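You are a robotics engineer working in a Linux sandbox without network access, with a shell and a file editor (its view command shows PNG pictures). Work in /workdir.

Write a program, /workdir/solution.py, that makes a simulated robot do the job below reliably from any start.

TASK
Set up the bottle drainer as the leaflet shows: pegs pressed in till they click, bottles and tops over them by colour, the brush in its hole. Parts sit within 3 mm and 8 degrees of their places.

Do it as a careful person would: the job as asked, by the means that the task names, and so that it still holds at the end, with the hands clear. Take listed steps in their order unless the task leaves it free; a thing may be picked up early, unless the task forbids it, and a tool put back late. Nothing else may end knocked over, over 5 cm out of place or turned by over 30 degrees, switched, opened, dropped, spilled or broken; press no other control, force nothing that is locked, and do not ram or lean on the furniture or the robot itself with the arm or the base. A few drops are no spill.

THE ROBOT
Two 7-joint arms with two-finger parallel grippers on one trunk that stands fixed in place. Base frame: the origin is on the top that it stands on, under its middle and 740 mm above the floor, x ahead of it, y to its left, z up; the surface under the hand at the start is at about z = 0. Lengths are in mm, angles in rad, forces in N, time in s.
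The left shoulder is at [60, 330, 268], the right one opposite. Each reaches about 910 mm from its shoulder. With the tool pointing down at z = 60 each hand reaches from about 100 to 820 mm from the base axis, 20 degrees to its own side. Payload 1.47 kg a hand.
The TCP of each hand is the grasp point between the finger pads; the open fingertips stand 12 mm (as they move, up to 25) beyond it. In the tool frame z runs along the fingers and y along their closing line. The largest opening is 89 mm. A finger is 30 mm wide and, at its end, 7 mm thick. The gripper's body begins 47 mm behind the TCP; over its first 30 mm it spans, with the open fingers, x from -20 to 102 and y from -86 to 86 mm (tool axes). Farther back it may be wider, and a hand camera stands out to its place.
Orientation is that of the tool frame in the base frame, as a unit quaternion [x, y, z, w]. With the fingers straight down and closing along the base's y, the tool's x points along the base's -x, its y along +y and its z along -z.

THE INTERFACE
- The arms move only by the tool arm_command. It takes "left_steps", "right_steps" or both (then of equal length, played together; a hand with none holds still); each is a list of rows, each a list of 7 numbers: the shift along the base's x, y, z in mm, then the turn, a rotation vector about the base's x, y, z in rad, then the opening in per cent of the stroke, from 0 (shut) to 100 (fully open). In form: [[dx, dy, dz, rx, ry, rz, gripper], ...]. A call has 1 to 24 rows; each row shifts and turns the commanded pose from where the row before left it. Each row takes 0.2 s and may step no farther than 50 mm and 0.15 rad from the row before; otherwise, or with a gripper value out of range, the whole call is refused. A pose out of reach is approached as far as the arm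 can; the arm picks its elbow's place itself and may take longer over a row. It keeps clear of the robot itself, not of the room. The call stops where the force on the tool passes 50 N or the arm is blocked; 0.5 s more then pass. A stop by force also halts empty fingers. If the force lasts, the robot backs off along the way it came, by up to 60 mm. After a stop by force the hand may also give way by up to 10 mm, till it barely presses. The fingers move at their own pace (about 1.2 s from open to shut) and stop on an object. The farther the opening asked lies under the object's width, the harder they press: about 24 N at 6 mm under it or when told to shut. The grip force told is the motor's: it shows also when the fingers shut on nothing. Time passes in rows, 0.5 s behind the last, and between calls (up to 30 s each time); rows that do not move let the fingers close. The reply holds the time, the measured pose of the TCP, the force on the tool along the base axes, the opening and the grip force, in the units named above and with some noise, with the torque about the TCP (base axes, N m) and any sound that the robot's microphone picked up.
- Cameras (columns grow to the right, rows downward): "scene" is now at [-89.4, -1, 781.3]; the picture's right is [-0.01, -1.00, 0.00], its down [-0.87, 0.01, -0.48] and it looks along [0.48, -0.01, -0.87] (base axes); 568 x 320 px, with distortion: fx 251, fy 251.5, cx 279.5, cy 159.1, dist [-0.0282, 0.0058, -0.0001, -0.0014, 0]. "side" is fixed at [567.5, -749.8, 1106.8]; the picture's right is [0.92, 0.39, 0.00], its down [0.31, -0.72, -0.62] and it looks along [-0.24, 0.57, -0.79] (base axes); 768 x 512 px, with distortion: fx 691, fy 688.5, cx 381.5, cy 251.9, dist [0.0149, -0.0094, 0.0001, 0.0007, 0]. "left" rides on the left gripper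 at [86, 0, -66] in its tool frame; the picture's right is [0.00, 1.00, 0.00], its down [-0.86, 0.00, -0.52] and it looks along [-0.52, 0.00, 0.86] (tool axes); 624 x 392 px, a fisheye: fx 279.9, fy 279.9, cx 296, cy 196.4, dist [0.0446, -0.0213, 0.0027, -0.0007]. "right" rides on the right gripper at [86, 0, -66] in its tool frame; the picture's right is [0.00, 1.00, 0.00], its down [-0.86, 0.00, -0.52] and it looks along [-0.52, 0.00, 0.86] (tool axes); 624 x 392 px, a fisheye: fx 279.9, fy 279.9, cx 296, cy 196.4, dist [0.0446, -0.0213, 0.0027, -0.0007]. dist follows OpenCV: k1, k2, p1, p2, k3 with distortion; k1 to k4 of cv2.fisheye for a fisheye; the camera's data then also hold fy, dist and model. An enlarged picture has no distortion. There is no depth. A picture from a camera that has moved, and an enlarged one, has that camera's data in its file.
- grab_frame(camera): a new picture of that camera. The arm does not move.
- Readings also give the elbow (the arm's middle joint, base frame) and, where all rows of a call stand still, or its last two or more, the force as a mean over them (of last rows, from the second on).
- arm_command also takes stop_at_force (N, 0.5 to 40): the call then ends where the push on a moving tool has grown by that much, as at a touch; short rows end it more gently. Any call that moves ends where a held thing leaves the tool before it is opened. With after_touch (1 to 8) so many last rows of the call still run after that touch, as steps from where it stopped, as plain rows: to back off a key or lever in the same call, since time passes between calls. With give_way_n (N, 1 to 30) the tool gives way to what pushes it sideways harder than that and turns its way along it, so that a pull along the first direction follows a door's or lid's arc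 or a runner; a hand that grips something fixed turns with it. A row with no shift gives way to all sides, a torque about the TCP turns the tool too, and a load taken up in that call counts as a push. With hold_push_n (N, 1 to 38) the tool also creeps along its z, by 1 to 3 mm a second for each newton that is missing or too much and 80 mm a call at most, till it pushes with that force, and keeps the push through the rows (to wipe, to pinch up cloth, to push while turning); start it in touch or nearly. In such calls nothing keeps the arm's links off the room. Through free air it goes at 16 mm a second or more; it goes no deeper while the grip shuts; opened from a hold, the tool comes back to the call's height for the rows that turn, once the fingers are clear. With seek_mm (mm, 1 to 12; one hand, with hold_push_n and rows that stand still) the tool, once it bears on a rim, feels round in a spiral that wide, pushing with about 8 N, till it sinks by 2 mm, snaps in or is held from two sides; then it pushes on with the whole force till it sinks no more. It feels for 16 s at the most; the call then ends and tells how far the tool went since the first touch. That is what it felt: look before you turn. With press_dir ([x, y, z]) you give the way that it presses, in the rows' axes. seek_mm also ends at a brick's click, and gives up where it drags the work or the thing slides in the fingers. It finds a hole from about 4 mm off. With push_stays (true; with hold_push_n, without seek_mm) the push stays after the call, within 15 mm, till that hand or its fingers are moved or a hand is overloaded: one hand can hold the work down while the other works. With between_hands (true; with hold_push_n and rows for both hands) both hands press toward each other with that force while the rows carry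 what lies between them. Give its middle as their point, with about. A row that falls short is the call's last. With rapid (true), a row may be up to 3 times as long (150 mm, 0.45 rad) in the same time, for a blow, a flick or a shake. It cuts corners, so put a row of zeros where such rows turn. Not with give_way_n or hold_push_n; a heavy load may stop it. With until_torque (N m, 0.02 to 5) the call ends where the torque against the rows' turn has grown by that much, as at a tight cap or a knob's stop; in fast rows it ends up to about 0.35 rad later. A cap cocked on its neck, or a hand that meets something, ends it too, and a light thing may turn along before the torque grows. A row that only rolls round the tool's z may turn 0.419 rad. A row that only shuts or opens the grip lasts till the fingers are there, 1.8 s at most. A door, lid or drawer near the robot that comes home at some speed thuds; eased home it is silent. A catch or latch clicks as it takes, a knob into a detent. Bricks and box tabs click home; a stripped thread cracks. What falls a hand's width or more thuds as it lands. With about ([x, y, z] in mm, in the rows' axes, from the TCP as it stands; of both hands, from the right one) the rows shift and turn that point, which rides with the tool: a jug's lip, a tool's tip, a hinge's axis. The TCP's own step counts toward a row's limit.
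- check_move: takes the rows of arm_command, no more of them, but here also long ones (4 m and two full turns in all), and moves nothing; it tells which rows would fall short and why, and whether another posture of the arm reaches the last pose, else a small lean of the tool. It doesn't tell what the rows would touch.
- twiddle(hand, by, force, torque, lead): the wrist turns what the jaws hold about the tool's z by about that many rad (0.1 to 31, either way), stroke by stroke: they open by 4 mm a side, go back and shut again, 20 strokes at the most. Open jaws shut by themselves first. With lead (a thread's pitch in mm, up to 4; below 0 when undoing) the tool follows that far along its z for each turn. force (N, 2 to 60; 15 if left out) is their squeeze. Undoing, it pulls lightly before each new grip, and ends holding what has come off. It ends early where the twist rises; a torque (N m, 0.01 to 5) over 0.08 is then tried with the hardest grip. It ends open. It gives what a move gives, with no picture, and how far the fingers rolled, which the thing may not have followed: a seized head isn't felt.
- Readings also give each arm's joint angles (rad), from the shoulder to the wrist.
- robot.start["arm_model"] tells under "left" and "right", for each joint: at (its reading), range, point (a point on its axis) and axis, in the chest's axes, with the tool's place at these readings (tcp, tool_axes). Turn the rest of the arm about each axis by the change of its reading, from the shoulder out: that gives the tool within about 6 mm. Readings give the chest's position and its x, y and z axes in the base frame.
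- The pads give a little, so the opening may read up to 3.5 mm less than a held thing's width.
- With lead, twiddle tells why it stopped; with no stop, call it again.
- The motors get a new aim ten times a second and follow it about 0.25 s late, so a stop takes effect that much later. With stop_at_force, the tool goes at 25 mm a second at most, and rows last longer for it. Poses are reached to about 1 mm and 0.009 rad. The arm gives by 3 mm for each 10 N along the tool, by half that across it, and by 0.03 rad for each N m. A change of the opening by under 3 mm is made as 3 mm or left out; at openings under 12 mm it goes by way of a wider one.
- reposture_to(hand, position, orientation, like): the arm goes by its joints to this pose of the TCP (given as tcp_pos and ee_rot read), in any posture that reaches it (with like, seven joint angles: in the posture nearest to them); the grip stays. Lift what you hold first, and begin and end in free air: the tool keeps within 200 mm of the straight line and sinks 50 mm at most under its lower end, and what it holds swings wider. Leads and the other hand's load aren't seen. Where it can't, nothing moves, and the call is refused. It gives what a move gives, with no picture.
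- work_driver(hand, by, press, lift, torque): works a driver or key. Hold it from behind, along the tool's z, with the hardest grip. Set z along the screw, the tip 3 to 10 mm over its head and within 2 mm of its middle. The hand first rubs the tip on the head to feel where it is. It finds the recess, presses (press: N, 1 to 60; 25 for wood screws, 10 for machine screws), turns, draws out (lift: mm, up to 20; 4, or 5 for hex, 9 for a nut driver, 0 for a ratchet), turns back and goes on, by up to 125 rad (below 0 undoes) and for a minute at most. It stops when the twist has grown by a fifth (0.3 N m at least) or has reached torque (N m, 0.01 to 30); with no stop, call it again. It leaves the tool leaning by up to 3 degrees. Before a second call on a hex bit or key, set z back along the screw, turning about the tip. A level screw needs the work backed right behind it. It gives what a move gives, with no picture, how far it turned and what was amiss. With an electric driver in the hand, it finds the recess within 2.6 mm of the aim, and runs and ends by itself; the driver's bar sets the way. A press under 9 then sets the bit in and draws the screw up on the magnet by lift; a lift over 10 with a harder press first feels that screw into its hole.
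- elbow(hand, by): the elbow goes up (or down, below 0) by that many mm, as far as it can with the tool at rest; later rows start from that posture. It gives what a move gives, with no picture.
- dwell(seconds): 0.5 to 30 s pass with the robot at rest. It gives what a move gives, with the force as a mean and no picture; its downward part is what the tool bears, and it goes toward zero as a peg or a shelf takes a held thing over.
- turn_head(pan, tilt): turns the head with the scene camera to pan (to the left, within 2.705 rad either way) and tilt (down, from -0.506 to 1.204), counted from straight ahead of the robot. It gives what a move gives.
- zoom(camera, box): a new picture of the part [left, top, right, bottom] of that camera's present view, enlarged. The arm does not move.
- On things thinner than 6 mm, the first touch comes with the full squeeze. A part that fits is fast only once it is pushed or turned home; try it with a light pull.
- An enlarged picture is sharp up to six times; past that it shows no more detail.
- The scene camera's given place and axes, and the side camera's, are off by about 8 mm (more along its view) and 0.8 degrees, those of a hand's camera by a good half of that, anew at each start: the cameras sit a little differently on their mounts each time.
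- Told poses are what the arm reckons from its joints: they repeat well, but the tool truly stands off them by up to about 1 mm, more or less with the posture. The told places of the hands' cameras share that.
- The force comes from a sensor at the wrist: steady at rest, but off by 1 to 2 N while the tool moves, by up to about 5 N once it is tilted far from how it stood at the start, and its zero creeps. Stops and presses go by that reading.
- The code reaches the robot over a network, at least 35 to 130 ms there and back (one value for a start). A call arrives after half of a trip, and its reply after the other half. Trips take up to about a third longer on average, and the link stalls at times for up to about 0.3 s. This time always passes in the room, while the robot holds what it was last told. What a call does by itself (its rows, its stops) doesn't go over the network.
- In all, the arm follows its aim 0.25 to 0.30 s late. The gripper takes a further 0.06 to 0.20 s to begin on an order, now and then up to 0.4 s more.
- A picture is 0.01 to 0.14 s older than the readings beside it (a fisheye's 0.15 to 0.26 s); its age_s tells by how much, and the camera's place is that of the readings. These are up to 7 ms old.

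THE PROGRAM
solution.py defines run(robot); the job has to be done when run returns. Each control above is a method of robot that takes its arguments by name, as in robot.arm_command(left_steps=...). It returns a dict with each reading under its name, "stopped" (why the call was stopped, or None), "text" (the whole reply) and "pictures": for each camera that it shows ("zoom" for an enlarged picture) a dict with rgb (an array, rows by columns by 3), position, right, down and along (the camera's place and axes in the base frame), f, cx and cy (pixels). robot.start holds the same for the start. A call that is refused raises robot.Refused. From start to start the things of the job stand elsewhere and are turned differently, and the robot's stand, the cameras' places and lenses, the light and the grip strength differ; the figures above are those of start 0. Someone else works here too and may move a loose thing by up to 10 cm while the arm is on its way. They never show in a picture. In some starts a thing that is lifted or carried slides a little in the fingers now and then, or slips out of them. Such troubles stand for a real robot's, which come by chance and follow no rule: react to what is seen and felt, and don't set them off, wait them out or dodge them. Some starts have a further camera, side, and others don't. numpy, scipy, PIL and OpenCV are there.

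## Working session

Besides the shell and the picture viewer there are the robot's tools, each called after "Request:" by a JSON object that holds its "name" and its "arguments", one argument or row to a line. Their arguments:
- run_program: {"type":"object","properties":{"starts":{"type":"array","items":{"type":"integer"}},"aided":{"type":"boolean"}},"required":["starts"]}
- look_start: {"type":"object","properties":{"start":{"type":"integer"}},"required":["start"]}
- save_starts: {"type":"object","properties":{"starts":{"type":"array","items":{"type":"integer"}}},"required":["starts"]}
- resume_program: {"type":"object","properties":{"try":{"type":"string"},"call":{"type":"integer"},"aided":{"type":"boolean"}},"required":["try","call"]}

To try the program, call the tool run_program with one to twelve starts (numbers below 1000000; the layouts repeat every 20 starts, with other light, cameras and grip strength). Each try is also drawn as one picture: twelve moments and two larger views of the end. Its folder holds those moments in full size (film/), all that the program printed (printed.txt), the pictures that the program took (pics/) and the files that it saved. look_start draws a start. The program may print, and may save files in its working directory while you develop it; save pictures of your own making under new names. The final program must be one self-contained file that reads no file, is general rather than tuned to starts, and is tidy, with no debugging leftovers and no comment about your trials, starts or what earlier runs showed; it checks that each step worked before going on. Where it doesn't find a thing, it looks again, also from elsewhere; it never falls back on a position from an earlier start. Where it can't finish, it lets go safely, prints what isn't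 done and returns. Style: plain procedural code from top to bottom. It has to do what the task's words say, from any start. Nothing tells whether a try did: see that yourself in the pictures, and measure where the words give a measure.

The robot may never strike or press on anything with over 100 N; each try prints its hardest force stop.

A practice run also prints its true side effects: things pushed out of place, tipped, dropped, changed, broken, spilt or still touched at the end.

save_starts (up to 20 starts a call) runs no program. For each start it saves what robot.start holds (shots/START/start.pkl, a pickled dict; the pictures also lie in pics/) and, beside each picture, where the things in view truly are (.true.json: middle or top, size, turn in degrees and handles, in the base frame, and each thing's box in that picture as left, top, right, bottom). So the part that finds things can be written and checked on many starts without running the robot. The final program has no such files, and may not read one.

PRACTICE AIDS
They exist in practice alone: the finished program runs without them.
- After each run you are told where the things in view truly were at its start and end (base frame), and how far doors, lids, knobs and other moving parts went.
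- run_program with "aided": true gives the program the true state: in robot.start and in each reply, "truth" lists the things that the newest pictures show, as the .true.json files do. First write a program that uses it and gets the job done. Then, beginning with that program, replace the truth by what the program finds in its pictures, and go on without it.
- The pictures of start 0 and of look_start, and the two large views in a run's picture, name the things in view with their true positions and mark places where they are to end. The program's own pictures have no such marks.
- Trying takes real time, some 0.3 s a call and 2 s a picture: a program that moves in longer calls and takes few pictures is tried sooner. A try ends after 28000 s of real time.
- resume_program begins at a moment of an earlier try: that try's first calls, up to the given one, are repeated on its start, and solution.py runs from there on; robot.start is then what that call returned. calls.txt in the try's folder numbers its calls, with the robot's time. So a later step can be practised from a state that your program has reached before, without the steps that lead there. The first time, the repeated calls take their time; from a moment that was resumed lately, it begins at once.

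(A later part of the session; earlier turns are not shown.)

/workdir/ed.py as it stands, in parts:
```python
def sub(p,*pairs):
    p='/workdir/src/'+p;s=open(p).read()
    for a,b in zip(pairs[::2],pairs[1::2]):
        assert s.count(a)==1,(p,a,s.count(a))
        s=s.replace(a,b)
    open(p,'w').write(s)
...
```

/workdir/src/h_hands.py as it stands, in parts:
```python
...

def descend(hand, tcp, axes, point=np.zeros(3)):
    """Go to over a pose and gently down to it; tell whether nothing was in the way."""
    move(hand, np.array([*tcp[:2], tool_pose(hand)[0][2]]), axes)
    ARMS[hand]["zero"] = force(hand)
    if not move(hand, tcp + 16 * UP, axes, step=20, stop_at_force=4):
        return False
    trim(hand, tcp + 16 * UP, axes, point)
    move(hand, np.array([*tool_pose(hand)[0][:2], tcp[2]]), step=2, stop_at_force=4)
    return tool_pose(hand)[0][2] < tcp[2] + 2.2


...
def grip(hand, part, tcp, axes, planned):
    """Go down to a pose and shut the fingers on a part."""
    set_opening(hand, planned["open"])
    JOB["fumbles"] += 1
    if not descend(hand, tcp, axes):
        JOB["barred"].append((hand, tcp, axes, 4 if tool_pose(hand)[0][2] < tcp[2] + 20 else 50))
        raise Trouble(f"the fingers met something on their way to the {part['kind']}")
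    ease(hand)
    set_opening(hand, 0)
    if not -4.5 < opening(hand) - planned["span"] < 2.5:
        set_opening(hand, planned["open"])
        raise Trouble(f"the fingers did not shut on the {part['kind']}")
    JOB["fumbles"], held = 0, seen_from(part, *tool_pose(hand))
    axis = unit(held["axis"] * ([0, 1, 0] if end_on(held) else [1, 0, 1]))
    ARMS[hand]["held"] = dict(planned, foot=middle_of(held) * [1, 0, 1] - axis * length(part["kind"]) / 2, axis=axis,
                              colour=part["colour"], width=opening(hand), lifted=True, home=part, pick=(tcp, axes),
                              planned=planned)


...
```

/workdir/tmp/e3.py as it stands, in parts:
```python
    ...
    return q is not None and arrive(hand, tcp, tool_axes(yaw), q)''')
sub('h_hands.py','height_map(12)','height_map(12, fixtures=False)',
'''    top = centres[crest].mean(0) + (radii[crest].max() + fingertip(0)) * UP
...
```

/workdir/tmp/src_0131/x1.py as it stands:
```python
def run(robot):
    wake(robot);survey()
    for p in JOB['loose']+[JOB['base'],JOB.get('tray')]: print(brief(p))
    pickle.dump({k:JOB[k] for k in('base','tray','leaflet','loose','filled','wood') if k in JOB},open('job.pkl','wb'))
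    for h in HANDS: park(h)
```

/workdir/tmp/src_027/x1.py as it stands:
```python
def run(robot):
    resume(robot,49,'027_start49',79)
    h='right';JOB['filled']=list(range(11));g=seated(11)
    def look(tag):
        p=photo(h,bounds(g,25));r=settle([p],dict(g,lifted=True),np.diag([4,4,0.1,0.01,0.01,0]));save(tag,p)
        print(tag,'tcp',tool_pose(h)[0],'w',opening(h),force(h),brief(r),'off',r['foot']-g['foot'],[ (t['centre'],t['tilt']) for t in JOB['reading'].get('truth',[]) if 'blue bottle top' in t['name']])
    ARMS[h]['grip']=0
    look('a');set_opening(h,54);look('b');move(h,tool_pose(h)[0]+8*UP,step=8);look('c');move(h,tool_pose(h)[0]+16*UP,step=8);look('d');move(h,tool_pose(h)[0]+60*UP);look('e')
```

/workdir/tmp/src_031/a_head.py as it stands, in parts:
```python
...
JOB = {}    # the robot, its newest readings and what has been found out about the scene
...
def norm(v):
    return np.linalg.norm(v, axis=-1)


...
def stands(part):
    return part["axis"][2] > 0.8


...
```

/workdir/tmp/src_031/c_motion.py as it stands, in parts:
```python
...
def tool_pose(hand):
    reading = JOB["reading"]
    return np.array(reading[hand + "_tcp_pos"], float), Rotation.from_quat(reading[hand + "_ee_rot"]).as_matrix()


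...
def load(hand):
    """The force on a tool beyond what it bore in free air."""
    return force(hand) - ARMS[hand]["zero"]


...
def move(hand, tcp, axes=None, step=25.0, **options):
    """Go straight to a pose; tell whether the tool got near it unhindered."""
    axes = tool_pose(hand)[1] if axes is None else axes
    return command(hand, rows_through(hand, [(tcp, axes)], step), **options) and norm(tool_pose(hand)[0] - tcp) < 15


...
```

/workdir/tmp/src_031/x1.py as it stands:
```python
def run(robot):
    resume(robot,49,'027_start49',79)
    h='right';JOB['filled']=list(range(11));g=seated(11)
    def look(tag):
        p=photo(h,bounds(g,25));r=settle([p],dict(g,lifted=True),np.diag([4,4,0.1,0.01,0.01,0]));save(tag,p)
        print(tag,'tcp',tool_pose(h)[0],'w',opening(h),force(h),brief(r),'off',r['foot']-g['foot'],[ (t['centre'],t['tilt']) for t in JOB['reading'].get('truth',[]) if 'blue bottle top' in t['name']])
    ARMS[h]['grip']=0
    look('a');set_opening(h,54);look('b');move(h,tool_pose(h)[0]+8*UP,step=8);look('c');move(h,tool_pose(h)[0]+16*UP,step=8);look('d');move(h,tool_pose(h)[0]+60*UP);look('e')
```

```bash
cd /workdir && cat src/g_look.py; cat src/x_dbg.py src/x_drop.py; cat lg.sh
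```

```text
# ---------------------------------------------------------------- looking about

SEARCH_PLACES = [(310, 320), (310, -280), (140, -200), (140, 200), (140, -480), (140, 480), (330, 0), (500, 400),
                 (500, -400), (330, 560), (330, -560), (480, 0)]
ASIDES = (0, 1.6, -1.6)     # the sides from which a place is looked at, counted from the one far from the arm


def arrive(hand, tcp, axes, q, below=None):
    """Travel to a pose and tell whether the arm got there; if not, that pose is not tried again."""
    held = ARMS[hand]["held"]
    try:
        travel(hand, tcp, axes, q, below)
        raise_elbow(hand, tcp if below is None else below)
    except Trouble:
        if held and not ARMS[hand]["held"]:
            raise
        JOB["barred"].append((hand, tcp if below is None else below, axes, 30))
        return False
    return True


def look_from(hand, tcp, yaw):
    """Bring a hand camera to a view from above, unless the arm's own shoulder would be in the picture's way."""
    axes = tool_axes(yaw)
    tcp = off_walls(load_points(hand), tcp, axes)
    q = any_posture(hand, tcp, axes)
    clear = norm((tcp + axes @ MOUNT_PLACE - shoulder(hand))[:2]) > 120
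    return clear and q is not None and arrive(hand, tcp, axes, q)


def hole_centre(pic, place):
    """The middle of the dark disc that an open hole of the base makes near a place, or None."""
    patch = level_grid(place, 14, 0.2, BASE_TOP)
    red = sample(pic, pic["rgb"][..., 0].astype(np.float32), patch)
    _, _, stats, centres = cv2.connectedComponentsWithStats((red < 0.62 * np.median(red)).astype(np.uint8))
    for (_, _, wide, high, area), centre in zip(stats[1:], centres[1:]):
        size = 0.4 * np.sqrt(area / np.pi)
        if 9 < size < 17 and 0.2 * max(wide, high) < size + 1.2 and in_view(pic, patch).all():
            return patch[0, 0] + [*(0.2 * centre), 0]
    return None


def follow_plate(pic, kind, least=0.6):
    """Bring a known plate's pose up to date from a picture; tell whether it was seen."""
    plate = settle([pic], JOB[kind], PLATE_FREEDOM)
    if plate["score"] < 0.8:
        found = find_plate(pic, kind, JOB[kind]["foot"], 120)
        plate = found if found["score"] > plate["score"] + 0.03 else plate
    if plate["score"] > least:
        JOB[kind] = plate
    return plate["score"] > least


def view_scene():
    """The base and the leaflet as the head's camera sees them."""
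    bases, leaflets = [], []
    for hand in HANDS:
        park(hand)
    for pan, y in ((0, 0), (0.3, 200), (-0.3, -200)):
        order("turn_head", pan=pan, tilt=1.065)
        JOB["lenses"]["scene"] = prepared("scene", order("grab_frame", camera="scene")["pictures"]["scene"])
        middle = np.array([300.0, y, 0])
        bases.append(find_plate(photo("scene", box_corners(middle, [260, 220, 0])), "base", middle, 200))
        leaflets.append(find_leaflet(JOB["lenses"]["scene"]))
        if min(bases[-1]["score"], leaflets[-1]["score"]) > 0.75:
            break
    return [max(plates, key=lambda plate: plate["score"]) for plates in (bases, leaflets)]


def calibrate(hand):
    """Fit a hand camera's mount, and the base, to the holes as seen from four sides; tell whether they agree."""
    seen = []
    for along, height, yaw in ((70, 300, -1.8), (-50, 200, -0.6), (50, 200, 0.6), (-70, 300, 1.8)):
        if look_from(hand, on_plate(JOB["base"], [along, 0, height]), bearing(hand, JOB["base"]["foot"]) + yaw):
            pic = photo(hand, on_plate(JOB["base"], CORNERS["base"]), 12)
            follow_plate(pic, "base", 0.4)
            centres = [(hole, hole_centre(pic, on_plate(JOB["base"], hole))) for hole in HOLES["base"]]
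            seen += [(pic, hole, project(pic, centre)) for hole, centre in centres if centre is not None]
    if len(seen) < 16:
        return False

    def base_at(x):
        return dict(JOB["base"], foot=np.array([*x[6:8], 0]), axis=heading(x[8]))

    def misfit(x):
        return np.ravel([(at_height(mounted(pic, x), pixel, BASE_TOP) - on_plate(base_at(x), hole))[:2]
                         for pic, hole, pixel in seen])

    fit = least_squares(misfit, [*ARMS[hand]["fix"], *JOB["base"]["foot"][:2], azimuth(JOB["base"]["axis"])],
                        x_scale=[1, 1, 1, 0.003, 0.003, 0.003, 1, 1, 0.003], loss="soft_l1", f_scale=0.3)
    if fit.fun.std() > 0.45:
        return False
    ARMS[hand]["fix"], JOB["base"] = fit.x[:6], base_at(fit.x)
    note_wood(mounted(seen[0][0], fit.x), JOB["base"])
    return True


def two_views(place, side, points):
    """Pictures of some points around a place from two directions, as near as may be to side(hand)."""
    for hand in sorted(HANDS, key=lambda hand: norm(place - shoulder(hand)) + 120 * ARMS[hand]["parked"]):
        pics = []
        for yaw in side(hand) + np.array([0.6, -0.6, -1.5, 1.5, 2.4, -2.4]):
            if look_from(hand, np.array([*place[:2], 320]) + 100 * heading(yaw), yaw):
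                pics.append(photo(hand, points))
            if len(pics) == 2:
                return pics
    return []


def look_at(place, aside, slants):
    """Bring what is known about the things around a place up to date."""
    ring = [place + 25 * UP + 170 * heading(angle) for angle in YAWS]
    pics = two_views(place, lambda hand: bearing(hand, place) + aside, ring)
    if not pics:
        return
    for kind in ("base", "tray"):
        if kind in JOB and norm(JOB[kind]["foot"] - place) < 110:
            follow_plate(pics[0], kind)
    for sort in SORTS:
        review_parts(pics, sort)
        if wanted(sort):
            find_parts(pics, sort, place, slants)
    pegs = [middle_of(part) for part in JOB["loose"] if part["colour"] == "peg" and norm(part["foot"] - place) < 220]
    if pegs and "tray" not in JOB:
        tray = max((find_plate(pic, "tray", np.mean(pegs, axis=0), 120) for pic in pics), key=lambda t: t["score"])
        if tray["score"] > 0.6:
            JOB["tray"] = tray


def open_looks(hints):
    """The looks that may turn up a wanted part, as (place, aside), the likeliest first."""
    doubted = [middle_of(part) for part in JOB["loose"] if part.get("doubtful")]
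    if "tray" in JOB and any(missing(sort) for sort in SORTS if sort[0] in SUNK):
        hints = hints + [JOB["tray"]["foot"]]
    looks = [*itertools.product(doubted, ASIDES[::-1]), *itertools.product(hints, ASIDES)]
    looks += [(place, aside) for aside in ASIDES[:3 if any(map(missing, SORTS)) else 1] for place in SEARCH_PLACES]
    return [(np.array([*place[:2], 0.0]), aside) for place, aside in looks]


def search(slants=(0, 0.18, -0.18, 0.4, -0.4)):
    """Look again and again, from elsewhere each time, till all parts are found or no look is left."""
    hints, JOB["hints"], done = JOB["hints"], [], []
    while any(map(wanted, SORTS)):
        looks = [(place, aside) for place, aside in open_looks(hints)
                 if not any(aside == side and norm(place - spot) < 50 for spot, side in done)]
        if not looks:
            break
        done.append(looks[0])
        look_at(*looks[0], slants)
    for part in JOB["loose"]:
        part["doubtful"] = False


def survey():
    """Find the base, the leaflet and all parts, and get both hand cameras calibrated."""
    JOB["base"], JOB["leaflet"] = view_scene()
    rough = JOB["base"]["foot"]
    for hand in ("right", "left"):
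        if not any(calibrate(hand) for _ in range(3)):
            raise Trouble(f"the {hand} camera does not make out the base's holes")
    if norm(JOB["base"]["foot"] - rough) < 30:
        JOB["leaflet"]["foot"] = JOB["leaflet"]["foot"] + JOB["base"]["foot"] - rough
    search(slants=(0,))




import pickle,time,re
np.set_printoptions(precision=1,suppress=True,linewidth=200)
DBG={'n':0,'calls':0}
_print=print;LOG=open('log.txt','w',buffering=1)
def print(*a,**k): _print(*a,**k,file=LOG)
def now_(): return '%5.0f #%d'%(JOB['reading']['time'],DBG['calls'])
def brief(t):
    if isinstance(t,dict) and 'kind' in t: return '%s %s m%s a%s s%.2f'%(t.get('colour','')[:2],t['kind'],middle_of(t).round(1),(t['axis']*100).round(),t.get('score',0))
    if isinstance(t,np.ndarray) and t.shape==(3,3): return 'yaw%.0f/t%.0f'%(np.degrees(azimuth(np.cross(UP,t[:,1]))),np.degrees(np.arctan2(t[2,0],-t[2,2])))
    if isinstance(t,dict): return '{}'
    if isinstance(t,(list,tuple)): return '('+','.join(brief(x) for x in t)+')'
    if isinstance(t,float): return '%.1f'%t
    return str(t)
def trace(name,args=True,res=True):
    f=globals()[name]
    def g(*a,**k):
        try: r=f(*a,**k)
        except Trouble as e: print(now_(),name,brief(a) if args else '','RAISED',e);raise
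        print(now_(),name,brief(a) if args else '','->',brief(r) if res else '');return r
    globals()[name]=g
_order=order;SEEN=set()
STD=re.compile(r'^(time|(left|right)_(tcp_pos|ee_rot|force|mean force|moment|width|grip_force|joint angles|elbow)|chest|head pan|(left|right) joints allow|every row|truth|heard|stops so far)')
def order(tool,**k):
    DBG['calls']+=1
    try: r=_order(tool,**k)
    except Trouble as e: print(now_(),'REFUSED',str(e)[:300]);raise
    if tool=='check_move':
        if 'short' in r['text']: print(now_(),'verdict',r['text'][:300].replace('\n',' | '))
    else:
        for l in r['text'].split('\n'):
            key=re.sub(r'[-0-9.]+','',l)[:60]
            if not STD.match(l) and (key not in SEEN or tool in('arm_command','reposture_to') and 'picture' not in l and 'png' not in l): SEEN.add(key);print(now_(),'  TEXT',tool,l[:300])
    return r
_photo=photo
def photo(*a,**k):
    p=_photo(*a,**k);DBG['n']+=1
    st={k:JOB[k] for k in('base','tray','leaflet','loose','filled','wood') if k in JOB}
    q={k:v for k,v in p.items() if k!='rgb'};q['png']=cv2.imencode('.png',p['rgb'])[1]
    pickle.dump((q,st),open('p%03d.pkl'%DBG['n'],'wb'));print(now_(),'photo',DBG['n'],a[0]);return p
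_take=take_reply
def take_reply(h,r):
    if r.get('heard') or r.get('stopped'): print(now_(),'  !',r.get('heard'),str(r['stopped'])[:90],np.array(r[h+'_tcp_pos']),np.array(r[h+'_force']))
    return _take(h,r)
_lsq=least_squares
def least_squares(*a,**k):
    s=_lsq(*a,**k);print('calib n',len(s.fun)//2,'std %.2f'%s.fun.std(),s.x[:3],s.x[3:6]*1000);return s
_look=look_at
def look_at(*a):
    _look(*a);print(now_(),'look_at',brief(a[:2]),'missing',[' '.join(s) for s in SORTS if missing(s)],'doubt',[brief(p) for p in JOB['loose'] if p.get('doubtful')])
_fc=forearm_clear
def forearm_clear(h,d):
    r=_fc(h,d)
    if not r: print(now_(),'FOREARM',h,'drop %.0f'%d,forward(h,joints(h))[2][3:5].ravel(),brief(tool_pose(h)))
    return r
_tr=travel
def travel(*a):
    try: _tr(*a)
    except Trouble as e: print(now_(),'travel RAISED',e);raise
for n_ in('reposture','find_plate','find_leaflet'): trace(n_)
for n_ in('take','grip','lower','release','press_home','misplaced','install','fill','descend','close_look','push_out','push_plan'): trace(n_)
def truth_near(p):
    T=[t for t in JOB['reading'].get('truth',[]) if 'centre' in t and p['kind'].split()[-1] in t['name']]
    if not T: return ''
    t=min(T,key=lambda t:norm(middle_of(p)-t['centre']));return 'TRUE d%s tilt%s z%s'%(np.array(t['centre'])-middle_of(p),t.get('tilt'),t.get('foot_top_z'))
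_fh=follow_held
def follow_held(h):
    a=ARMS[h]['held'];_fh(h);b=ARMS[h]['held'];command(h,rest_rows(h,2))
    print(now_(),'held',a['kind'],'foot',a['foot'],'->',b['foot'],'dax',(b['axis']-a['axis'])*100,'s%.2f'%b.get('score',0),'same' if a is b else '',truth_near(carried(b,*tool_pose(h))))
_fd=feel_down
def feel_down(h,tcp,axes,limit):
    global command
    c=command;L=[]
    def cc(*a,**k):
        r=c(*a,**k);L.append('%.1f:%.0f,%.0f,%.0f'%(tool_pose(h)[0][2]-tcp[2],*force(h)));return r
    command=cc
    try: return _fd(h,tcp,axes,limit)
    finally: command=c;print(now_(),'feel',*L,'dxy',(tool_pose(h)[0]-tcp)[:2],'CLICK' if JOB['clicked'] else '')
_fp=follow_plate
def follow_plate(pic,kind,*a):
    r=_fp(pic,kind,*a);print('      ',brief(JOB[kind]));return r
_bp=take
def take(part,plan):
    print(now_(),'PLAN',brief(part),plan['hand'],'cost %.1f w%.0f'%(plan['cost'],plan['held']['open']),'pick',brief(plan['pick'][:2]),'place',brief(plan['place'][:2]),'station '+brief(plan['station']) if 'station' in plan else '');return _bp(part,plan)
_settle=settle
def settle(pics,t,f,*a):
    r=_settle(pics,t,f,*a)
    if len(f)==6 and f[3,3]==0.03: print('     check',brief(r),'off',middle_of(r)-middle_of(t),truth_near(r))
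    if len(f)==6 and f[3,3]==0.01: print('     trueup',brief(r),'off',middle_of(r)-middle_of(t),truth_near(r))
    return r


# practice only: let parts fall in mid-carry
DROP={}
_fill=fill
def fill(slot):
    if 'rng' not in DROP:
        r=DROP['rng']=np.random.default_rng(int(abs(JOB['base']['foot'][:2]).sum()*1000))
        DROP['slots']={int(r.integers(3)),3+int(r.integers(3)),6+int(r.integers(3)),9+int(r.integers(3))}|({12} if r.random()<0.6 else set())
        print('DROPS',DROP['slots'])
    DROP['now']=slot in DROP['slots'];DROP['slots'].discard(slot)
    ok=_fill(slot)
    if not ok: print('FAILED slot',slot)
    return ok
def set_up():
    for slot in range(13): fill(slot)
_cmd=command
def command(hand,rows,**o):
    held=ARMS[hand]['held']
    if held and DROP.get('now') and len(rows)>12 and norm(np.sum(rows,0)[:2])>80:
        DROP['now']=False
        k=int(DROP['rng'].integers(3,len(rows)-2));rows=np.array(rows[:k+3],float);rows[k:,6]=100*(held['span']+6)/STROKE
        print(now_(),'DROP',held['kind'],k,len(rows))
        _cmd(hand,rows.tolist(),**o);_cmd(hand,[[0]*7])
        return False
    return _cmd(hand,rows,**o)
_search=search
def search(*a,**k):
    _search(*a,**k)
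    for p in JOB['loose']:
        if not stands(p) and (p['kind']!='short peg' or JOB['filled']): print(now_(),'lying',brief(p),truth_near(p))
#!/bin/bash
# lg.sh RUN : terse summary of each start's log
for d in /workdir/runs/$1*; do echo "== $(basename $d) $(tail -1 $d/log.txt | cut -c1-150)"; grep -E "^[a-zA-Z]" $d/log.txt | grep -vE "^calib|^The drainer|^Not done" | cut -c1-150 | uniq -c | head -${2:-8}; grep -E " ! " $d/log.txt | grep -vE "snap None|changed by as much" | cut -c1-170 | head -${2:-8}; done
```

```bash
cd /workdir && ls runs | tail -20; for d in runs/038*; do echo $d; cat $d/printed.txt | head -30 | cut -c1-200; done; grep -n -B3 -A1 "met something" runs/037_start117/log.txt | cut -c1-200 | head -50
```

```text
032_start110
032_start111
033_start104
034_start104
035_start6
035_start7
036_start106
037_start112
037_start113
037_start114
037_start115
037_start116
037_start117
037_start118
037_start119
037_start120
037_start127
037_start129
037_start130
038_start117
runs/038_start117
105-  332 #215 photo 31 left
106-  332 #215 close_look (pe short peg m[262.1 323.3  24. ] a[ -0.  -0. 100.] s1.00,left,[262.1 323.3  46.7],yaw-30/t0,[262.1 323.3 150.1],[-1.  -1.5  0.9  2.9  0.9  1.7 -1.3]) -> pe short peg m[261.
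107-  343 #221 descend (left,[261.6 323.7  46.7],yaw-30/t0) -> False
108:  343 #221 grip (left,pe short peg m[261.6 323.7  24. ] a[ -0.  -0. 100.] s1.00,[261.6 323.7  46.7],yaw-30/t0, short peg m[ 0.   0.  22.7] a[   0.    0. -100.] s0.00) RAISED the fingers met someth
109:  343 #221 take (pe short peg m[262.1 323.3  24. ] a[ -0.  -0. 100.] s1.00,{}) RAISED the fingers met something on their way to the short peg
110:short peg in hole 4: the fingers met something on their way to the short peg
111-  351 #226 photo 32 left
--
117-  379 #237 photo 35 left
118-  379 #237 close_look (pe short peg m[262.  323.4  24. ] a[ -0.  -0. 100.] s1.00,left,[262.  323.4  46.7],yaw45/t0,[262.  323.4 150.1],[ 1.1 -1.6 -0.9  2.9 -0.9  1.7  1.7]) -> pe short peg m[261.9
119-  391 #244 descend (left,[261.9 323.4  46.7],yaw45/t0) -> False
120:  391 #244 grip (left,pe short peg m[261.9 323.4  24. ] a[ -0.   0. 100.] s1.00,[261.9 323.4  46.7],yaw45/t0, short peg m[ 0.   0.  22.7] a[   0.    0. -100.] s0.00) RAISED the fingers met somethi
121:  391 #244 take (pe short peg m[262.  323.4  24. ] a[ -0.  -0. 100.] s1.00,{}) RAISED the fingers met something on their way to the short peg
122:short peg in hole 4: the fingers met something on their way to the short peg
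123-  399 #249 photo 36 left
--
140-  480 #286 photo 43 left
141-  480 #286 close_look (pe short peg m[262.6 323.1  24. ] a[ -0.  -0. 100.] s1.00,left,[262.6 323.1  46.7],yaw0/t0,[262.6 323.1 150.1],[-1.  -1.5  0.9  2.9  0.9  1.7 -0.8]) -> pe short peg m[262.5 
142-  493 #295 descend (left,[262.5 323.1  46.7],yaw0/t0) -> False
143:  493 #295 grip (left,pe short peg m[262.5 323.1  24.1] a[ -0.  -0. 100.] s1.00,[262.5 323.1  46.7],yaw0/t0, short peg m[ 0.   0.  22.7] a[   0.    0. -100.] s0.00) RAISED the fingers met somethin
144:  493 #295 take (pe short peg m[262.6 323.1  24. ] a[ -0.  -0. 100.] s1.00,{}) RAISED the fingers met something on their way to the short peg
145:short peg in hole 4: the fingers met something on their way to the short peg
146-  501 #300 photo 44 left
--
152-  532 #311 photo 47 left
153-  532 #311 close_look (pe short peg m[262.7 322.9  24. ] a[  0.   0. 100.] s1.00,left,[262.7 322.9  46.7],yaw60/t-0,[262.7 322.9 150.1],[-1.  -1.5  0.9  2.9  0.9  1.7  0.2]) -> pe short peg m[262.
154-  545 #320 descend (left,[262.5 323.2  46.7],yaw60/t-0) -> False
155:  545 #320 grip (left,pe short peg m[262.5 323.2  24. ] a[  0.   0. 100.] s1.00,[262.5 323.2  46.7],yaw60/t-0, short peg m[ 0.   0.  22.7] a[   0.    0. -100.] s0.00) RAISED the fingers met someth
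156:  545 #320 take (pe short peg m[262.7 322.9  24. ] a[  0.   0. 100.] s1.00,{}) RAISED the fingers met something on their way to the short peg
157:short peg in hole 4: the fingers met something on their way to the short peg
158-  553 #325 photo 48 left
```

```bash
cd /workdir && cat runs/038_start117/log.txt | cut -c1-220 | head -40; cat src/x1.py; cat src/x_res.py
```

```text
    2 #2 reposture (left,[150. 540. 380.],yaw-109/t0,[-0.1 -1.  -0.5  2.2 -0.4  1.9 -2.4]) -> None
    6 #5 reposture (right,[ 150. -540.  380.],yaw109/t0,[-0.1 -1.  -0.5  2.2 -0.4  1.9 -2.4]) -> None
    6 #7   TEXT grab_frame taken
    6 #8   TEXT zoom 2.01 times; it has an f, cx and cy of its own
    6 #8 photo 1 scene
    6 #8 find_plate ({},base,[300.   0.   0.],200) ->  base m[293.9  92.3   0. ] a[-58. -81.   0.] s0.86
    6 #8 find_leaflet ({}) ->  leaflet m[528.2  96.8   0. ] a[   1. -100.    0.] s0.91
    1 True [  0.7  -0.6 130. ] [-0.  -0.1  0.1] [-0.36, -1.08, 0.36, 2.92, 0.33, 1.28, -0.8] [-0.1 -0.2  0.3] 18.1
    6 True [-0.2  0.4 16.4] [-0.1  0.4  0.1] [-0.26, -0.74, 0.45, 3.14, 0.45, 0.75, -0.78] [-0.1  0.1  0. ] 23.3
    1 True [ 0.4 -0.8 15.4] [-0.  -0.1 -0.4] [-0.24, -0.74, 0.45, 3.15, 0.46, 0.74, -0.78] [-0.1  0.   0.2] 24.1
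    1 True [ 0.5  0.6 16.6] [-0.  -0.1  0.1] [-0.25, -0.75, 0.45, 3.15, 0.46, 0.74, -0.78] [-0.2 -0.1  0.1] 25.0
    1 True [-0.3  0.4 16.3] [-0.1  0.   0.1] [-0.24, -0.75, 0.44, 3.15, 0.44, 0.74, -0.77] [-0.1  0.   0.2] 25.8
    1 True [-0.6 -0.6 15.4] [0.  0.  0.1] [-0.23, -0.75, 0.44, 3.15, 0.44, 0.74, -0.76] [0.  0.1 0. ] 26.6
    1 True [ 0.6  0.4 16.1] [-0.  -0.1  0.1] [-0.24, -0.74, 0.44, 3.15, 0.44, 0.74, -0.77] [-0.3 -0.2  0.1] 27.4
    9 True [0.2 0.2 0.2] [ 0.2  0.3 -0.3] [0.77, -0.95, -1.12, 3.09, -1.08, 0.98, 0.19] [0.  0.1 0.2] 31.3
   31 #19 descend (left,[261.6 323.7  46.7],yaw-30/t0) -> True
time: 31.3|left_tcp_pos: [261.8, 323.9, 46.9]|left_ee_rot: [0.965, -0.261, -0.003, -0.001]|left_force: [0.0, 0.1, 0.2]|left_moment: [-0.01, 0.0, 0.0]|left_width: 24.1|left_grip_force: 0.1|left_joint a
    1 True [0.  0.  0.3] [ 0.2 -0.2  0.1] [0.76, -0.95, -1.11, 3.1, -1.09, 0.97, 0.2] [-0.1 -0.1  0.2] 32.1
   39 #23 reposture (left,[150. 540. 380.],yaw-109/t0,[-0.1 -1.  -0.5  2.2 -0.4  1.9 -2.4]) -> None
    1 True [ -0.3  -0.8 130.1] [ 0.3 -0.  -0.1] [-0.73, -1.26, 0.65, 2.89, 0.61, 1.46, 0.21] [-0.1  0.2  0. ] 51.6
    6 True [-0.7  0.  16. ] [0.1 0.  0. ] [-0.23, -0.75, 0.43, 3.15, 0.43, 0.74, 0.55] [0.  0.  0.5] 57.3
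    1 True [ 0.5  0.1 16.1] [ 0.  -0.1  0. ] [-0.23, -0.74, 0.43, 3.15, 0.43, 0.74, 0.55] [-0.1 -0.1  0.3] 58.1
    1 True [ 0.5  0.1 16.1] [ 0.  -0.1  0. ] [-0.23, -0.74, 0.43, 3.15, 0.43, 0.74, 0.55] [ 0.  -0.1  0.3] 58.9
    1 True [-0.8  0.  15.9] [-0.4 -0.   0. ] [-0.23, -0.75, 0.42, 3.15, 0.43, 0.74, 0.54] [-0.2 -0.2  0.3] 59.7
    1 True [ 0.4  0.2 16. ] [ 0.  -0.1  0. ] [-0.23, -0.74, 0.43, 3.15, 0.43, 0.74, 0.55] [-0.1  0.1  0.1] 60.5
    1 True [ 0.3  0.2 15.9] [ 0.  -0.1  0. ] [-0.23, -0.74, 0.43, 3.15, 0.43, 0.74, 0.55] [0.  0.1 0.1] 61.4
    8 True [-0.3 -0.1 -0.6] [0.1 0.  0. ] [0.75, -0.93, -1.1, 3.1, -1.07, 0.95, 1.49] [ 0.1 -0.2  0.2] 65.4
   65 #36 descend (left,[261.9 323.4  46.7],yaw45/t0) -> True
time: 65.4|left_tcp_pos: [261.6, 323.3, 46.1]|left_ee_rot: [0.924, 0.383, 0.0, -0.001]|left_force: [0.1, -0.2, 0.2]|left_moment: [0.03, 0.01, -0.01]|left_width: 23.7|left_grip_force: 0.1|left_joint an
    1 True [-0.7 -0.1  0.7] [0.1 0.  0. ] [0.75, -0.94, -1.09, 3.1, -1.07, 0.96, 1.49] [ 0.1 -0.2  0.2] 66.2
   75 #40 reposture (left,[150. 540. 380.],yaw-109/t0,[-0.1 -1.  -0.5  2.2 -0.4  1.9 -2.4]) -> None
    1 True [  0.9  -0.4 129.9] [0.  0.3 0. ] [-0.51, -1.12, 0.48, 2.91, 0.44, 1.34, -0.39] [-0.1  0.1  0.4] 87.3
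    6 True [-0.8  0.  16.6] [-0.1  0.   0.1] [-0.23, -0.75, 0.42, 3.15, 0.43, 0.74, -0.23] [-0.3  0.   0. ] 92.8
    1 True [ 0.3  0.  15.7] [-0.1 -0.1  0.1] [-0.23, -0.74, 0.43, 3.15, 0.43, 0.73, -0.23] [-0.2  0.   0.1] 93.6
    8 True [0.2 0.2 4. ] [0.  0.  0.1] [-0.21, -0.66, 0.41, 3.16, 0.42, 0.64, -0.22] [ 0.   0.2 -0.1] 95.9
   96 #49 descend (left,[262.5 323.1  46.7],yaw0/t0) -> False
time: 95.9|left_tcp_pos: [262.7, 323.3, 50.7]|left_ee_rot: [1.0, 0.001, 0.0, 0.0]|left_force: [0.0, 0.2, -0.1]|left_moment: [-0.02, -0.01, 0.0]|left_width: 24.1|left_grip_force: 0.1|left_joint angles:
    3 True [0.3 0.2 4. ] [-0.1 -0.1  0.1] [-0.21, -0.66, 0.41, 3.16, 0.42, 0.64, -0.22] [-0.1  0.2 -0.1] 97.1
  104 #53 reposture (left,[150. 540. 380.],yaw-109/t0,[-0.1 -1.  -0.5  2.2 -0.4  1.9 -2.4]) -> None
def run(robot):
    global command
    wake(robot)
    JOB["base"], JOB["leaflet"] = view_scene()
    h='left';c=command
    for p,yaw in (([261.6,323.7,46.7],-30),([261.9,323.4,46.7],45),([262.5,323.1,46.7],0)):
        p=np.array(p)+[0,0,0];ax=tool_axes(np.radians(yaw));q=any_posture(h,p,ax,103);JOB['barred']=[]
        command=c
        come_over(h,p,ax,p+130*UP,q);set_opening(h,24)
        def cc(*a,**k):
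            r=c(*a,**k);print('   ',len(a[1]),r,tool_pose(h)[0]-p,np.degrees(turn_between(ax,tool_pose(h)[1])),joints(h).round(2).tolist(),force(h),JOB['reading']['time']);return r
        command=cc
        descend(h,p,ax)
        print(JOB['reading']['text'][:200].replace('\n','|'))
        move(h,p,ax,step=2,stop_at_force=4)
        command=c
        move(h,p+130*UP);park(h)


def resume(robot,s,run=None,n=None):
    S=pickle.load(open(f'/workdir/shots/{s%20}/start.pkl','rb'))
    class R0: start=dict(S,**{k:v for k,v in robot.start.items() if k not in('pictures',)})
    wake(R0);JOB['robot']=robot
    for h in HANDS: ARMS[h]['grip']=min(100,opening(h)/STROKE*100)
    if run:
        q,st=pickle.load(open(f'/workdir/runs/{run}/p{n:03d}.pkl','rb'));JOB.update(st)
        fx=[l for l in open(f'/workdir/runs/{run}/log.txt') if l.startswith('calib')][:2]
        for h,l in zip(('right','left'),fx):
            v=np.array(l[l.index('['):].replace('[',' ').replace(']',' ').split(),float);ARMS[h]['fix']=v*[1,1,1,.001,.001,.001]
        for h in HANDS: ARMS[h]['parked']=abs(abs(tool_pose(h)[0][1])-690)<5
def save(name,p): cv2.imwrite(name+'.png',p['rgb'][...,::-1])
```

```bash
cd /workdir && cp -r src tmp/src_038 && cat > tmp/e39.py <<'EOF'
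from ed import *
sub('h_hands.py',
'''def descend(hand, tcp, axes, point=np.zeros(3)):
    """Go to over a pose and gently down to it; tell whether nothing was in the way."""
''','''def descend(hand, tcp, axes, point=np.zeros(3), slack=0.0):
    """Go to over a pose and gently down to it; tell whether nothing was in the way.

    Where nothing is felt the tool may end higher by slack, as it does when a joint is at its limit.
    """
''',
'''    move(hand, np.array([*tool_pose(hand)[0][:2], tcp[2]]), step=2, stop_at_force=4)
    return tool_pose(hand)[0][2] < tcp[2] + 2.2
''','''    free = move(hand, np.array([*tool_pose(hand)[0][:2], tcp[2]]), step=2, stop_at_force=4) and norm(load(hand)) < 1.5
    return tool_pose(hand)[0][2] < tcp[2] + 2.2 + slack * free
''',
'''    if not descend(hand, tcp, axes):
        JOB["barred"]''','''    if not descend(hand, tcp, axes, slack=3.5 * stands(part)):
        JOB["barred"]''')
EOF
./py tmp/e39.py && ./build.sh src/x_dbg.py src/x_drop.py && awk 'length>120{print FILENAME": "FNR}' src/[a-w]_*.py
```

```text
(no output)
```

Request:
{"name": "run_program", "arguments": {
  "starts": [76,77,82,86,117],
  "aided": true
}}

```text
start 76: the program ran to its end; ended at 2833 s after 1677 calls; force stops 0; side effects: none; picture: runs/039_start76/film.png
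truly, at the start (base frame, mm): drainer base middle [294.0, 60.0, 14.0], turned -3.0 degrees; pink baby bottle middle [342.0, -275.0, 57.0], turned -92.0 degrees; pink bottle top middle [433.0, -190.0, 30.0], turned -92.0 degrees; green baby bottle middle [430.0, -278.0, 57.0], turned -92.0 degrees; green bottle top middle [124.0, -172.0, 26.0], turned -69.0 degrees; blue baby bottle middle [177.0, -257.0, 53.0], turned -7.0 degrees; blue bottle top middle [345.0, -187.0, 30.0], turned -92.0 degrees; teat brush middle [444.0, 386.0, 79.0], turned -88.0 degrees; long peg middle [357.0, 438.0, 54.0], turned -88.0 degrees; long peg middle [359.0, 383.0, 54.0], turned -88.0 degrees; long peg middle [361.0, 328.0, 54.0], turned -88.0 degrees; short peg middle [316.0, 455.0, 11.0], turned 178.0 degrees; short peg middle [322.0, 344.0, 11.0], turned -132.0 degrees; short peg middle [271.0, 325.0, 24.0], turned -88.0 degrees; drainer leaflet middle [613.0, 125.0, 133.0], turned -91.0 degrees; grey tray middle [349.0, 383.0, 13.0], turned -88.0 degrees
truly, at the end (base frame, mm): drainer base middle [291.0, 62.0, 14.0], turned -3.0 degrees; pink baby bottle middle [182.0, 105.0, 80.0], turned -92.0 degrees; pink bottle top middle [179.0, 28.0, 53.0], turned -167.0 degrees; green baby bottle middle [262.0, 99.0, 80.0], turned -169.0 degrees; green bottle top middle [259.0, 24.0, 53.0], turned 157.0 degrees; blue baby bottle middle [343.0, 95.0, 80.0], turned -7.0 degrees; blue bottle top middle [339.0, 19.0, 53.0], turned 17.0 degrees; teat brush middle [410.0, 56.0, 82.0], turned 26.0 degrees; long peg middle [183.0, 104.0, 64.0], turned 152.0 degrees; long peg middle [263.0, 100.0, 63.0], turned -87.0 degrees; long peg middle [343.0, 95.0, 63.0], turned -71.0 degrees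; short peg middle [259.0, 24.0, 33.0], turned -138.0 degrees; short peg middle [339.0, 20.0, 33.0], turned -92.0 degrees; short peg middle [179.0, 29.0, 34.0], turned -163.0 degrees; glass brush middle [350.0, -685.0, 99.0], turned -90.0 degrees; steel beaker middle [265.0, -685.0, 57.0], turned -90.0 degrees

start 77: the program ran to its end; ended at 4432 s after 2353 calls; force stops 0; side effects: none; picture: runs/039_start77/film.png
truly, at the start (base frame, mm): drainer base middle [293.0, 80.0, 14.0], turned -125.0 degrees; pink baby bottle middle [356.0, -252.0, 57.0], turned -91.0 degrees; pink bottle top middle [445.0, -166.0, 30.0], turned -91.0 degrees; green baby bottle middle [444.0, -254.0, 57.0], turned -91.0 degrees; green bottle top middle [250.0, -154.0, 30.0], turned 82.0 degrees; blue baby bottle middle [163.0, -209.0, 53.0], turned 80.0 degrees; blue bottle top middle [357.0, -164.0, 30.0], turned -91.0 degrees; teat brush middle [433.0, 389.0, 79.0], turned -87.0 degrees; long peg middle [345.0, 439.0, 54.0], turned -87.0 degrees; long peg middle [349.0, 384.0, 54.0], turned -87.0 degrees; long peg middle [352.0, 329.0, 54.0], turned -87.0 degrees; short peg middle [223.0, 429.0, 11.0], turned -58.0 degrees; short peg middle [278.0, 382.0, 11.0], turned -79.0 degrees; short peg middle [262.0, 324.0, 24.0], turned -87.0 degrees; drainer leaflet middle [615.0, 85.0, 133.0], turned -90.0 degrees; cream tray middle [357.0, -208.0, 6.0], turned -91.0 degrees
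truly, at the end (base frame, mm): drainer base middle [290.0, 81.0, 14.0], turned -124.0 degrees; pink baby bottle middle [380.0, 151.0, 80.0], turned -93.0 degrees; pink bottle top middle [320.0, 194.0, 53.0], turned 30.0 degrees; green baby bottle middle [336.0, 85.0, 80.0], turned -36.0 degrees; green bottle top middle [274.0, 128.0, 53.0], turned -52.0 degrees; blue baby bottle middle [305.0, 30.0, 80.0], turned 86.0 degrees; blue bottle top middle [230.0, 63.0, 53.0], turned -15.0 degrees; teat brush middle [56.0, -113.0, 15.0], turned -60.0 degrees; long peg middle [382.0, 151.0, 63.0], turned -85.0 degrees; long peg middle [337.0, 85.0, 63.0], turned -89.0 degrees; long peg middle [517.0, 198.0, 7.0], turned 179.0 degrees; short peg middle [319.0, 194.0, 33.0], turned 74.0 degrees; short peg middle [274.0, 128.0, 33.0], turned -106.0 degrees; short peg middle [327.0, 264.0, 7.0], turned -147.0 degrees; glass brush middle [350.0, -685.0, 99.0], turned -90.0 degrees; steel beaker middle [265.0, -685.0, 57.0], turned -90.0 degrees

start 82: the program ran to its end; ended at 1728 s after 1098 calls; force stops 0; side effects: none; picture: runs/039_start82/film.png
truly, at the start (base frame, mm): drainer base middle [278.0, 49.0, 14.0], turned -132.0 degrees; pink baby bottle middle [293.0, -311.0, 57.0], turned -91.0 degrees; pink bottle top middle [381.0, -224.0, 30.0], turned -91.0 degrees; green baby bottle middle [381.0, -312.0, 57.0], turned -91.0 degrees; green bottle top middle [119.0, -233.0, 26.0], turned 71.0 degrees; blue baby bottle middle [182.0, -343.0, 57.0], turned -4.0 degrees; blue bottle top middle [293.0, -223.0, 30.0], turned -91.0 degrees; teat brush middle [385.0, 330.0, 79.0], turned -90.0 degrees; long peg middle [300.0, 385.0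, 54.0], turned -90.0 degrees; long peg middle [300.0, 330.0, 54.0], turned -90.0 degrees; long peg middle [300.0, 275.0, 54.0], turned -90.0 degrees; short peg middle [255.0, 370.0, 11.0], turned 132.0 degrees; short peg middle [210.0, 330.0, 24.0], turned -90.0 degrees; short peg middle [210.0, 275.0, 24.0], turned -90.0 degrees; drainer leaflet middle [559.0, 3.0, 133.0], turned -89.0 degrees; grey tray middle [290.0, 330.0, 13.0], turned -90.0 degrees
truly, at the end (base frame, mm): drainer base middle [275.0, 51.0, 14.0], turned -132.0 degrees; pink baby bottle middle [376.0, 109.0, 80.0], turned 53.0 degrees; pink bottle top middle [318.0, 160.0, 53.0], turned 111.0 degrees; green baby bottle middle [322.0, 49.0, 80.0], turned -136.0 degrees; green bottle top middle [265.0, 100.0, 53.0], turned -172.0 degrees; blue baby bottle middle [269.0, -11.0, 80.0], turned 89.0 degrees; blue bottle top middle [212.0, 41.0, 53.0], turned -15.0 degrees; teat brush middle [194.0, -37.0, 82.0], turned 90.0 degrees; long peg middle [269.0, -10.0, 64.0], turned -105.0 degrees; long peg middle [322.0, 50.0, 63.0], turned 151.0 degrees; long peg middle [375.0, 109.0, 63.0], turned -89.0 degrees; short peg middle [265.0, 100.0, 33.0], turned 165.0 degrees; short peg middle [318.0, 160.0, 33.0], turned -90.0 degrees; short peg middle [212.0, 41.0, 34.0], turned -47.0 degrees; glass brush middle [300.0, -735.0, 99.0], turned -90.0 degrees; yellow tea towel middle [238.0, -537.0, 28.0], its own corners [[235.0, -580.0, 1.0], [206.0, -658.0, 1.0], [288.0, -542.0, 1.0], [284.0, -403.0, 1.0]], 19% lying open

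start 86: the program ran to its end; ended at 6067 s after 3085 calls; force stops 0; side effects: none; picture: runs/039_start86/film.png
truly, at the start (base frame, mm): drainer base middle [280.0, -67.0, 14.0], turned 6.0 degrees; pink baby bottle middle [356.0, -347.0, 57.0], turned -89.0 degrees; pink bottle top middle [443.0, -258.0, 30.0], turned -89.0 degrees; green baby bottle middle [444.0, -346.0, 57.0], turned -89.0 degrees; green bottle top middle [267.0, -260.0, 30.0], turned -89.0 degrees; blue baby bottle middle [177.0, -359.0, 53.0], turned 113.0 degrees; blue bottle top middle [355.0, -259.0, 30.0], turned -89.0 degrees; teat brush middle [444.0, 285.0, 79.0], turned -88.0 degrees; long peg middle [356.0, 336.0, 54.0], turned -88.0 degrees; long peg middle [359.0, 281.0, 54.0], turned -88.0 degrees; long peg middle [361.0, 226.0, 54.0], turned -88.0 degrees; short peg middle [328.0, 319.0, 11.0], turned -72.0 degrees; short peg middle [289.0, 267.0, 11.0], turned 45.0 degrees; short peg middle [271.0, 223.0, 24.0], turned -88.0 degrees; drainer leaflet middle [615.0, -15.0, 133.0], turned -90.0 degrees; grey tray middle [349.0, 281.0, 13.0], turned -88.0 degrees
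truly, at the end (base frame, mm): drainer base middle [278.0, -65.0, 14.0], turned 5.0 degrees; pink baby bottle middle [165.0, -40.0, 80.0], turned -90.0 degrees; pink bottle top middle [173.0, -114.0, 53.0], turned -119.0 degrees; green baby bottle middle [243.0, -31.0, 80.0], turned -89.0 degrees; green bottle top middle [252.0, -107.0, 53.0], turned -164.0 degrees; blue baby bottle middle [325.0, -24.0, 80.0], turned 110.0 degrees; blue bottle top middle [331.0, -100.0, 53.0], turned 62.0 degrees; teat brush middle [397.0, -54.0, 82.0], turned 162.0 degrees; long peg middle [324.0, -24.0, 63.0], turned 74.0 degrees; long peg middle [245.0, -32.0, 63.0], turned -87.0 degrees; long peg middle [165.0, -39.0, 63.0], turned -90.0 degrees; short peg middle [252.0, -107.0, 33.0], turned -31.0 degrees; short peg middle [331.0, -100.0, 33.0], turned -60.0 degrees; short peg middle [172.0, -115.0, 34.0], turned -112.0 degrees; yellow tea towel middle [288.0, -587.0, 28.0], its own corners [[285.0, -630.0, 1.0], [256.0, -708.0, 1.0], [338.0, -592.0, 1.0], [334.0, -452.0, 1.0]], 19% lying open; orange t-shirt middle [158.0, 714.0, 32.0], its own corners (two of the hem, then the upper outer ends) [[71.0, 706.0, 2.0], [144.0, 719.0, 1.0], [204.0, 616.0, 1.0], [100.0, 790.0, 1.0]], the middle of its top edge [246.0, 691.0, 2.0], 21% lying open

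start 117: the program ran to its end; ended at 2617 s after 1577 calls; force stops 0; side effects: none; picture: runs/039_start117/film.png
truly, at the start (base frame, mm): drainer base middle [293.0, 80.0, 14.0], turned -125.0 degrees; pink baby bottle middle [356.0, -252.0, 57.0], turned -91.0 degrees; pink bottle top middle [445.0, -166.0, 30.0], turned -91.0 degrees; green baby bottle middle [444.0, -254.0, 57.0], turned -91.0 degrees; green bottle top middle [250.0, -154.0, 30.0], turned 82.0 degrees; blue baby bottle middle [163.0, -209.0, 53.0], turned 80.0 degrees; blue bottle top middle [357.0, -164.0, 30.0], turned -91.0 degrees; teat brush middle [433.0, 389.0, 79.0], turned -87.0 degrees; long peg middle [345.0, 439.0, 54.0], turned -87.0 degrees; long peg middle [349.0, 384.0, 54.0], turned -87.0 degrees; long peg middle [352.0, 329.0, 54.0], turned -87.0 degrees; short peg middle [223.0, 429.0, 11.0], turned -58.0 degrees; short peg middle [278.0, 382.0, 11.0], turned -79.0 degrees; short peg middle [262.0, 324.0, 24.0], turned -87.0 degrees; drainer leaflet middle [615.0, 85.0, 133.0], turned -90.0 degrees; grey tray middle [339.0, 383.0, 13.0], turned -87.0 degrees
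truly, at the end (base frame, mm): drainer base middle [289.0, 83.0, 14.0], turned -125.0 degrees; pink baby bottle middle [382.0, 145.0, 80.0], turned -114.0 degrees; pink bottle top middle [320.0, 195.0, 53.0], turned -121.0 degrees; green baby bottle middle [335.0, 86.0, 80.0], turned -115.0 degrees; green bottle top middle [274.0, 130.0, 53.0], turned 80.0 degrees; blue baby bottle middle [290.0, 22.0, 80.0], turned 79.0 degrees; blue bottle top middle [228.0, 66.0, 53.0], turned -150.0 degrees; teat brush middle [220.0, -15.0, 82.0], turned 93.0 degrees; long peg middle [336.0, 87.0, 64.0], turned -86.0 degrees; long peg middle [290.0, 22.0, 63.0], turned -75.0 degrees; long peg middle [382.0, 152.0, 63.0], turned -88.0 degrees; short peg middle [273.0, 131.0, 33.0], turned 74.0 degrees; short peg middle [228.0, 65.0, 33.0], turned -152.0 degrees; short peg middle [319.0, 196.0, 33.0], turned -56.0 degrees; glass brush middle [350.0, -685.0, 99.0], turned -90.0 degrees; steel beaker middle [265.0, -685.0, 57.0], turned -90.0 degrees
```

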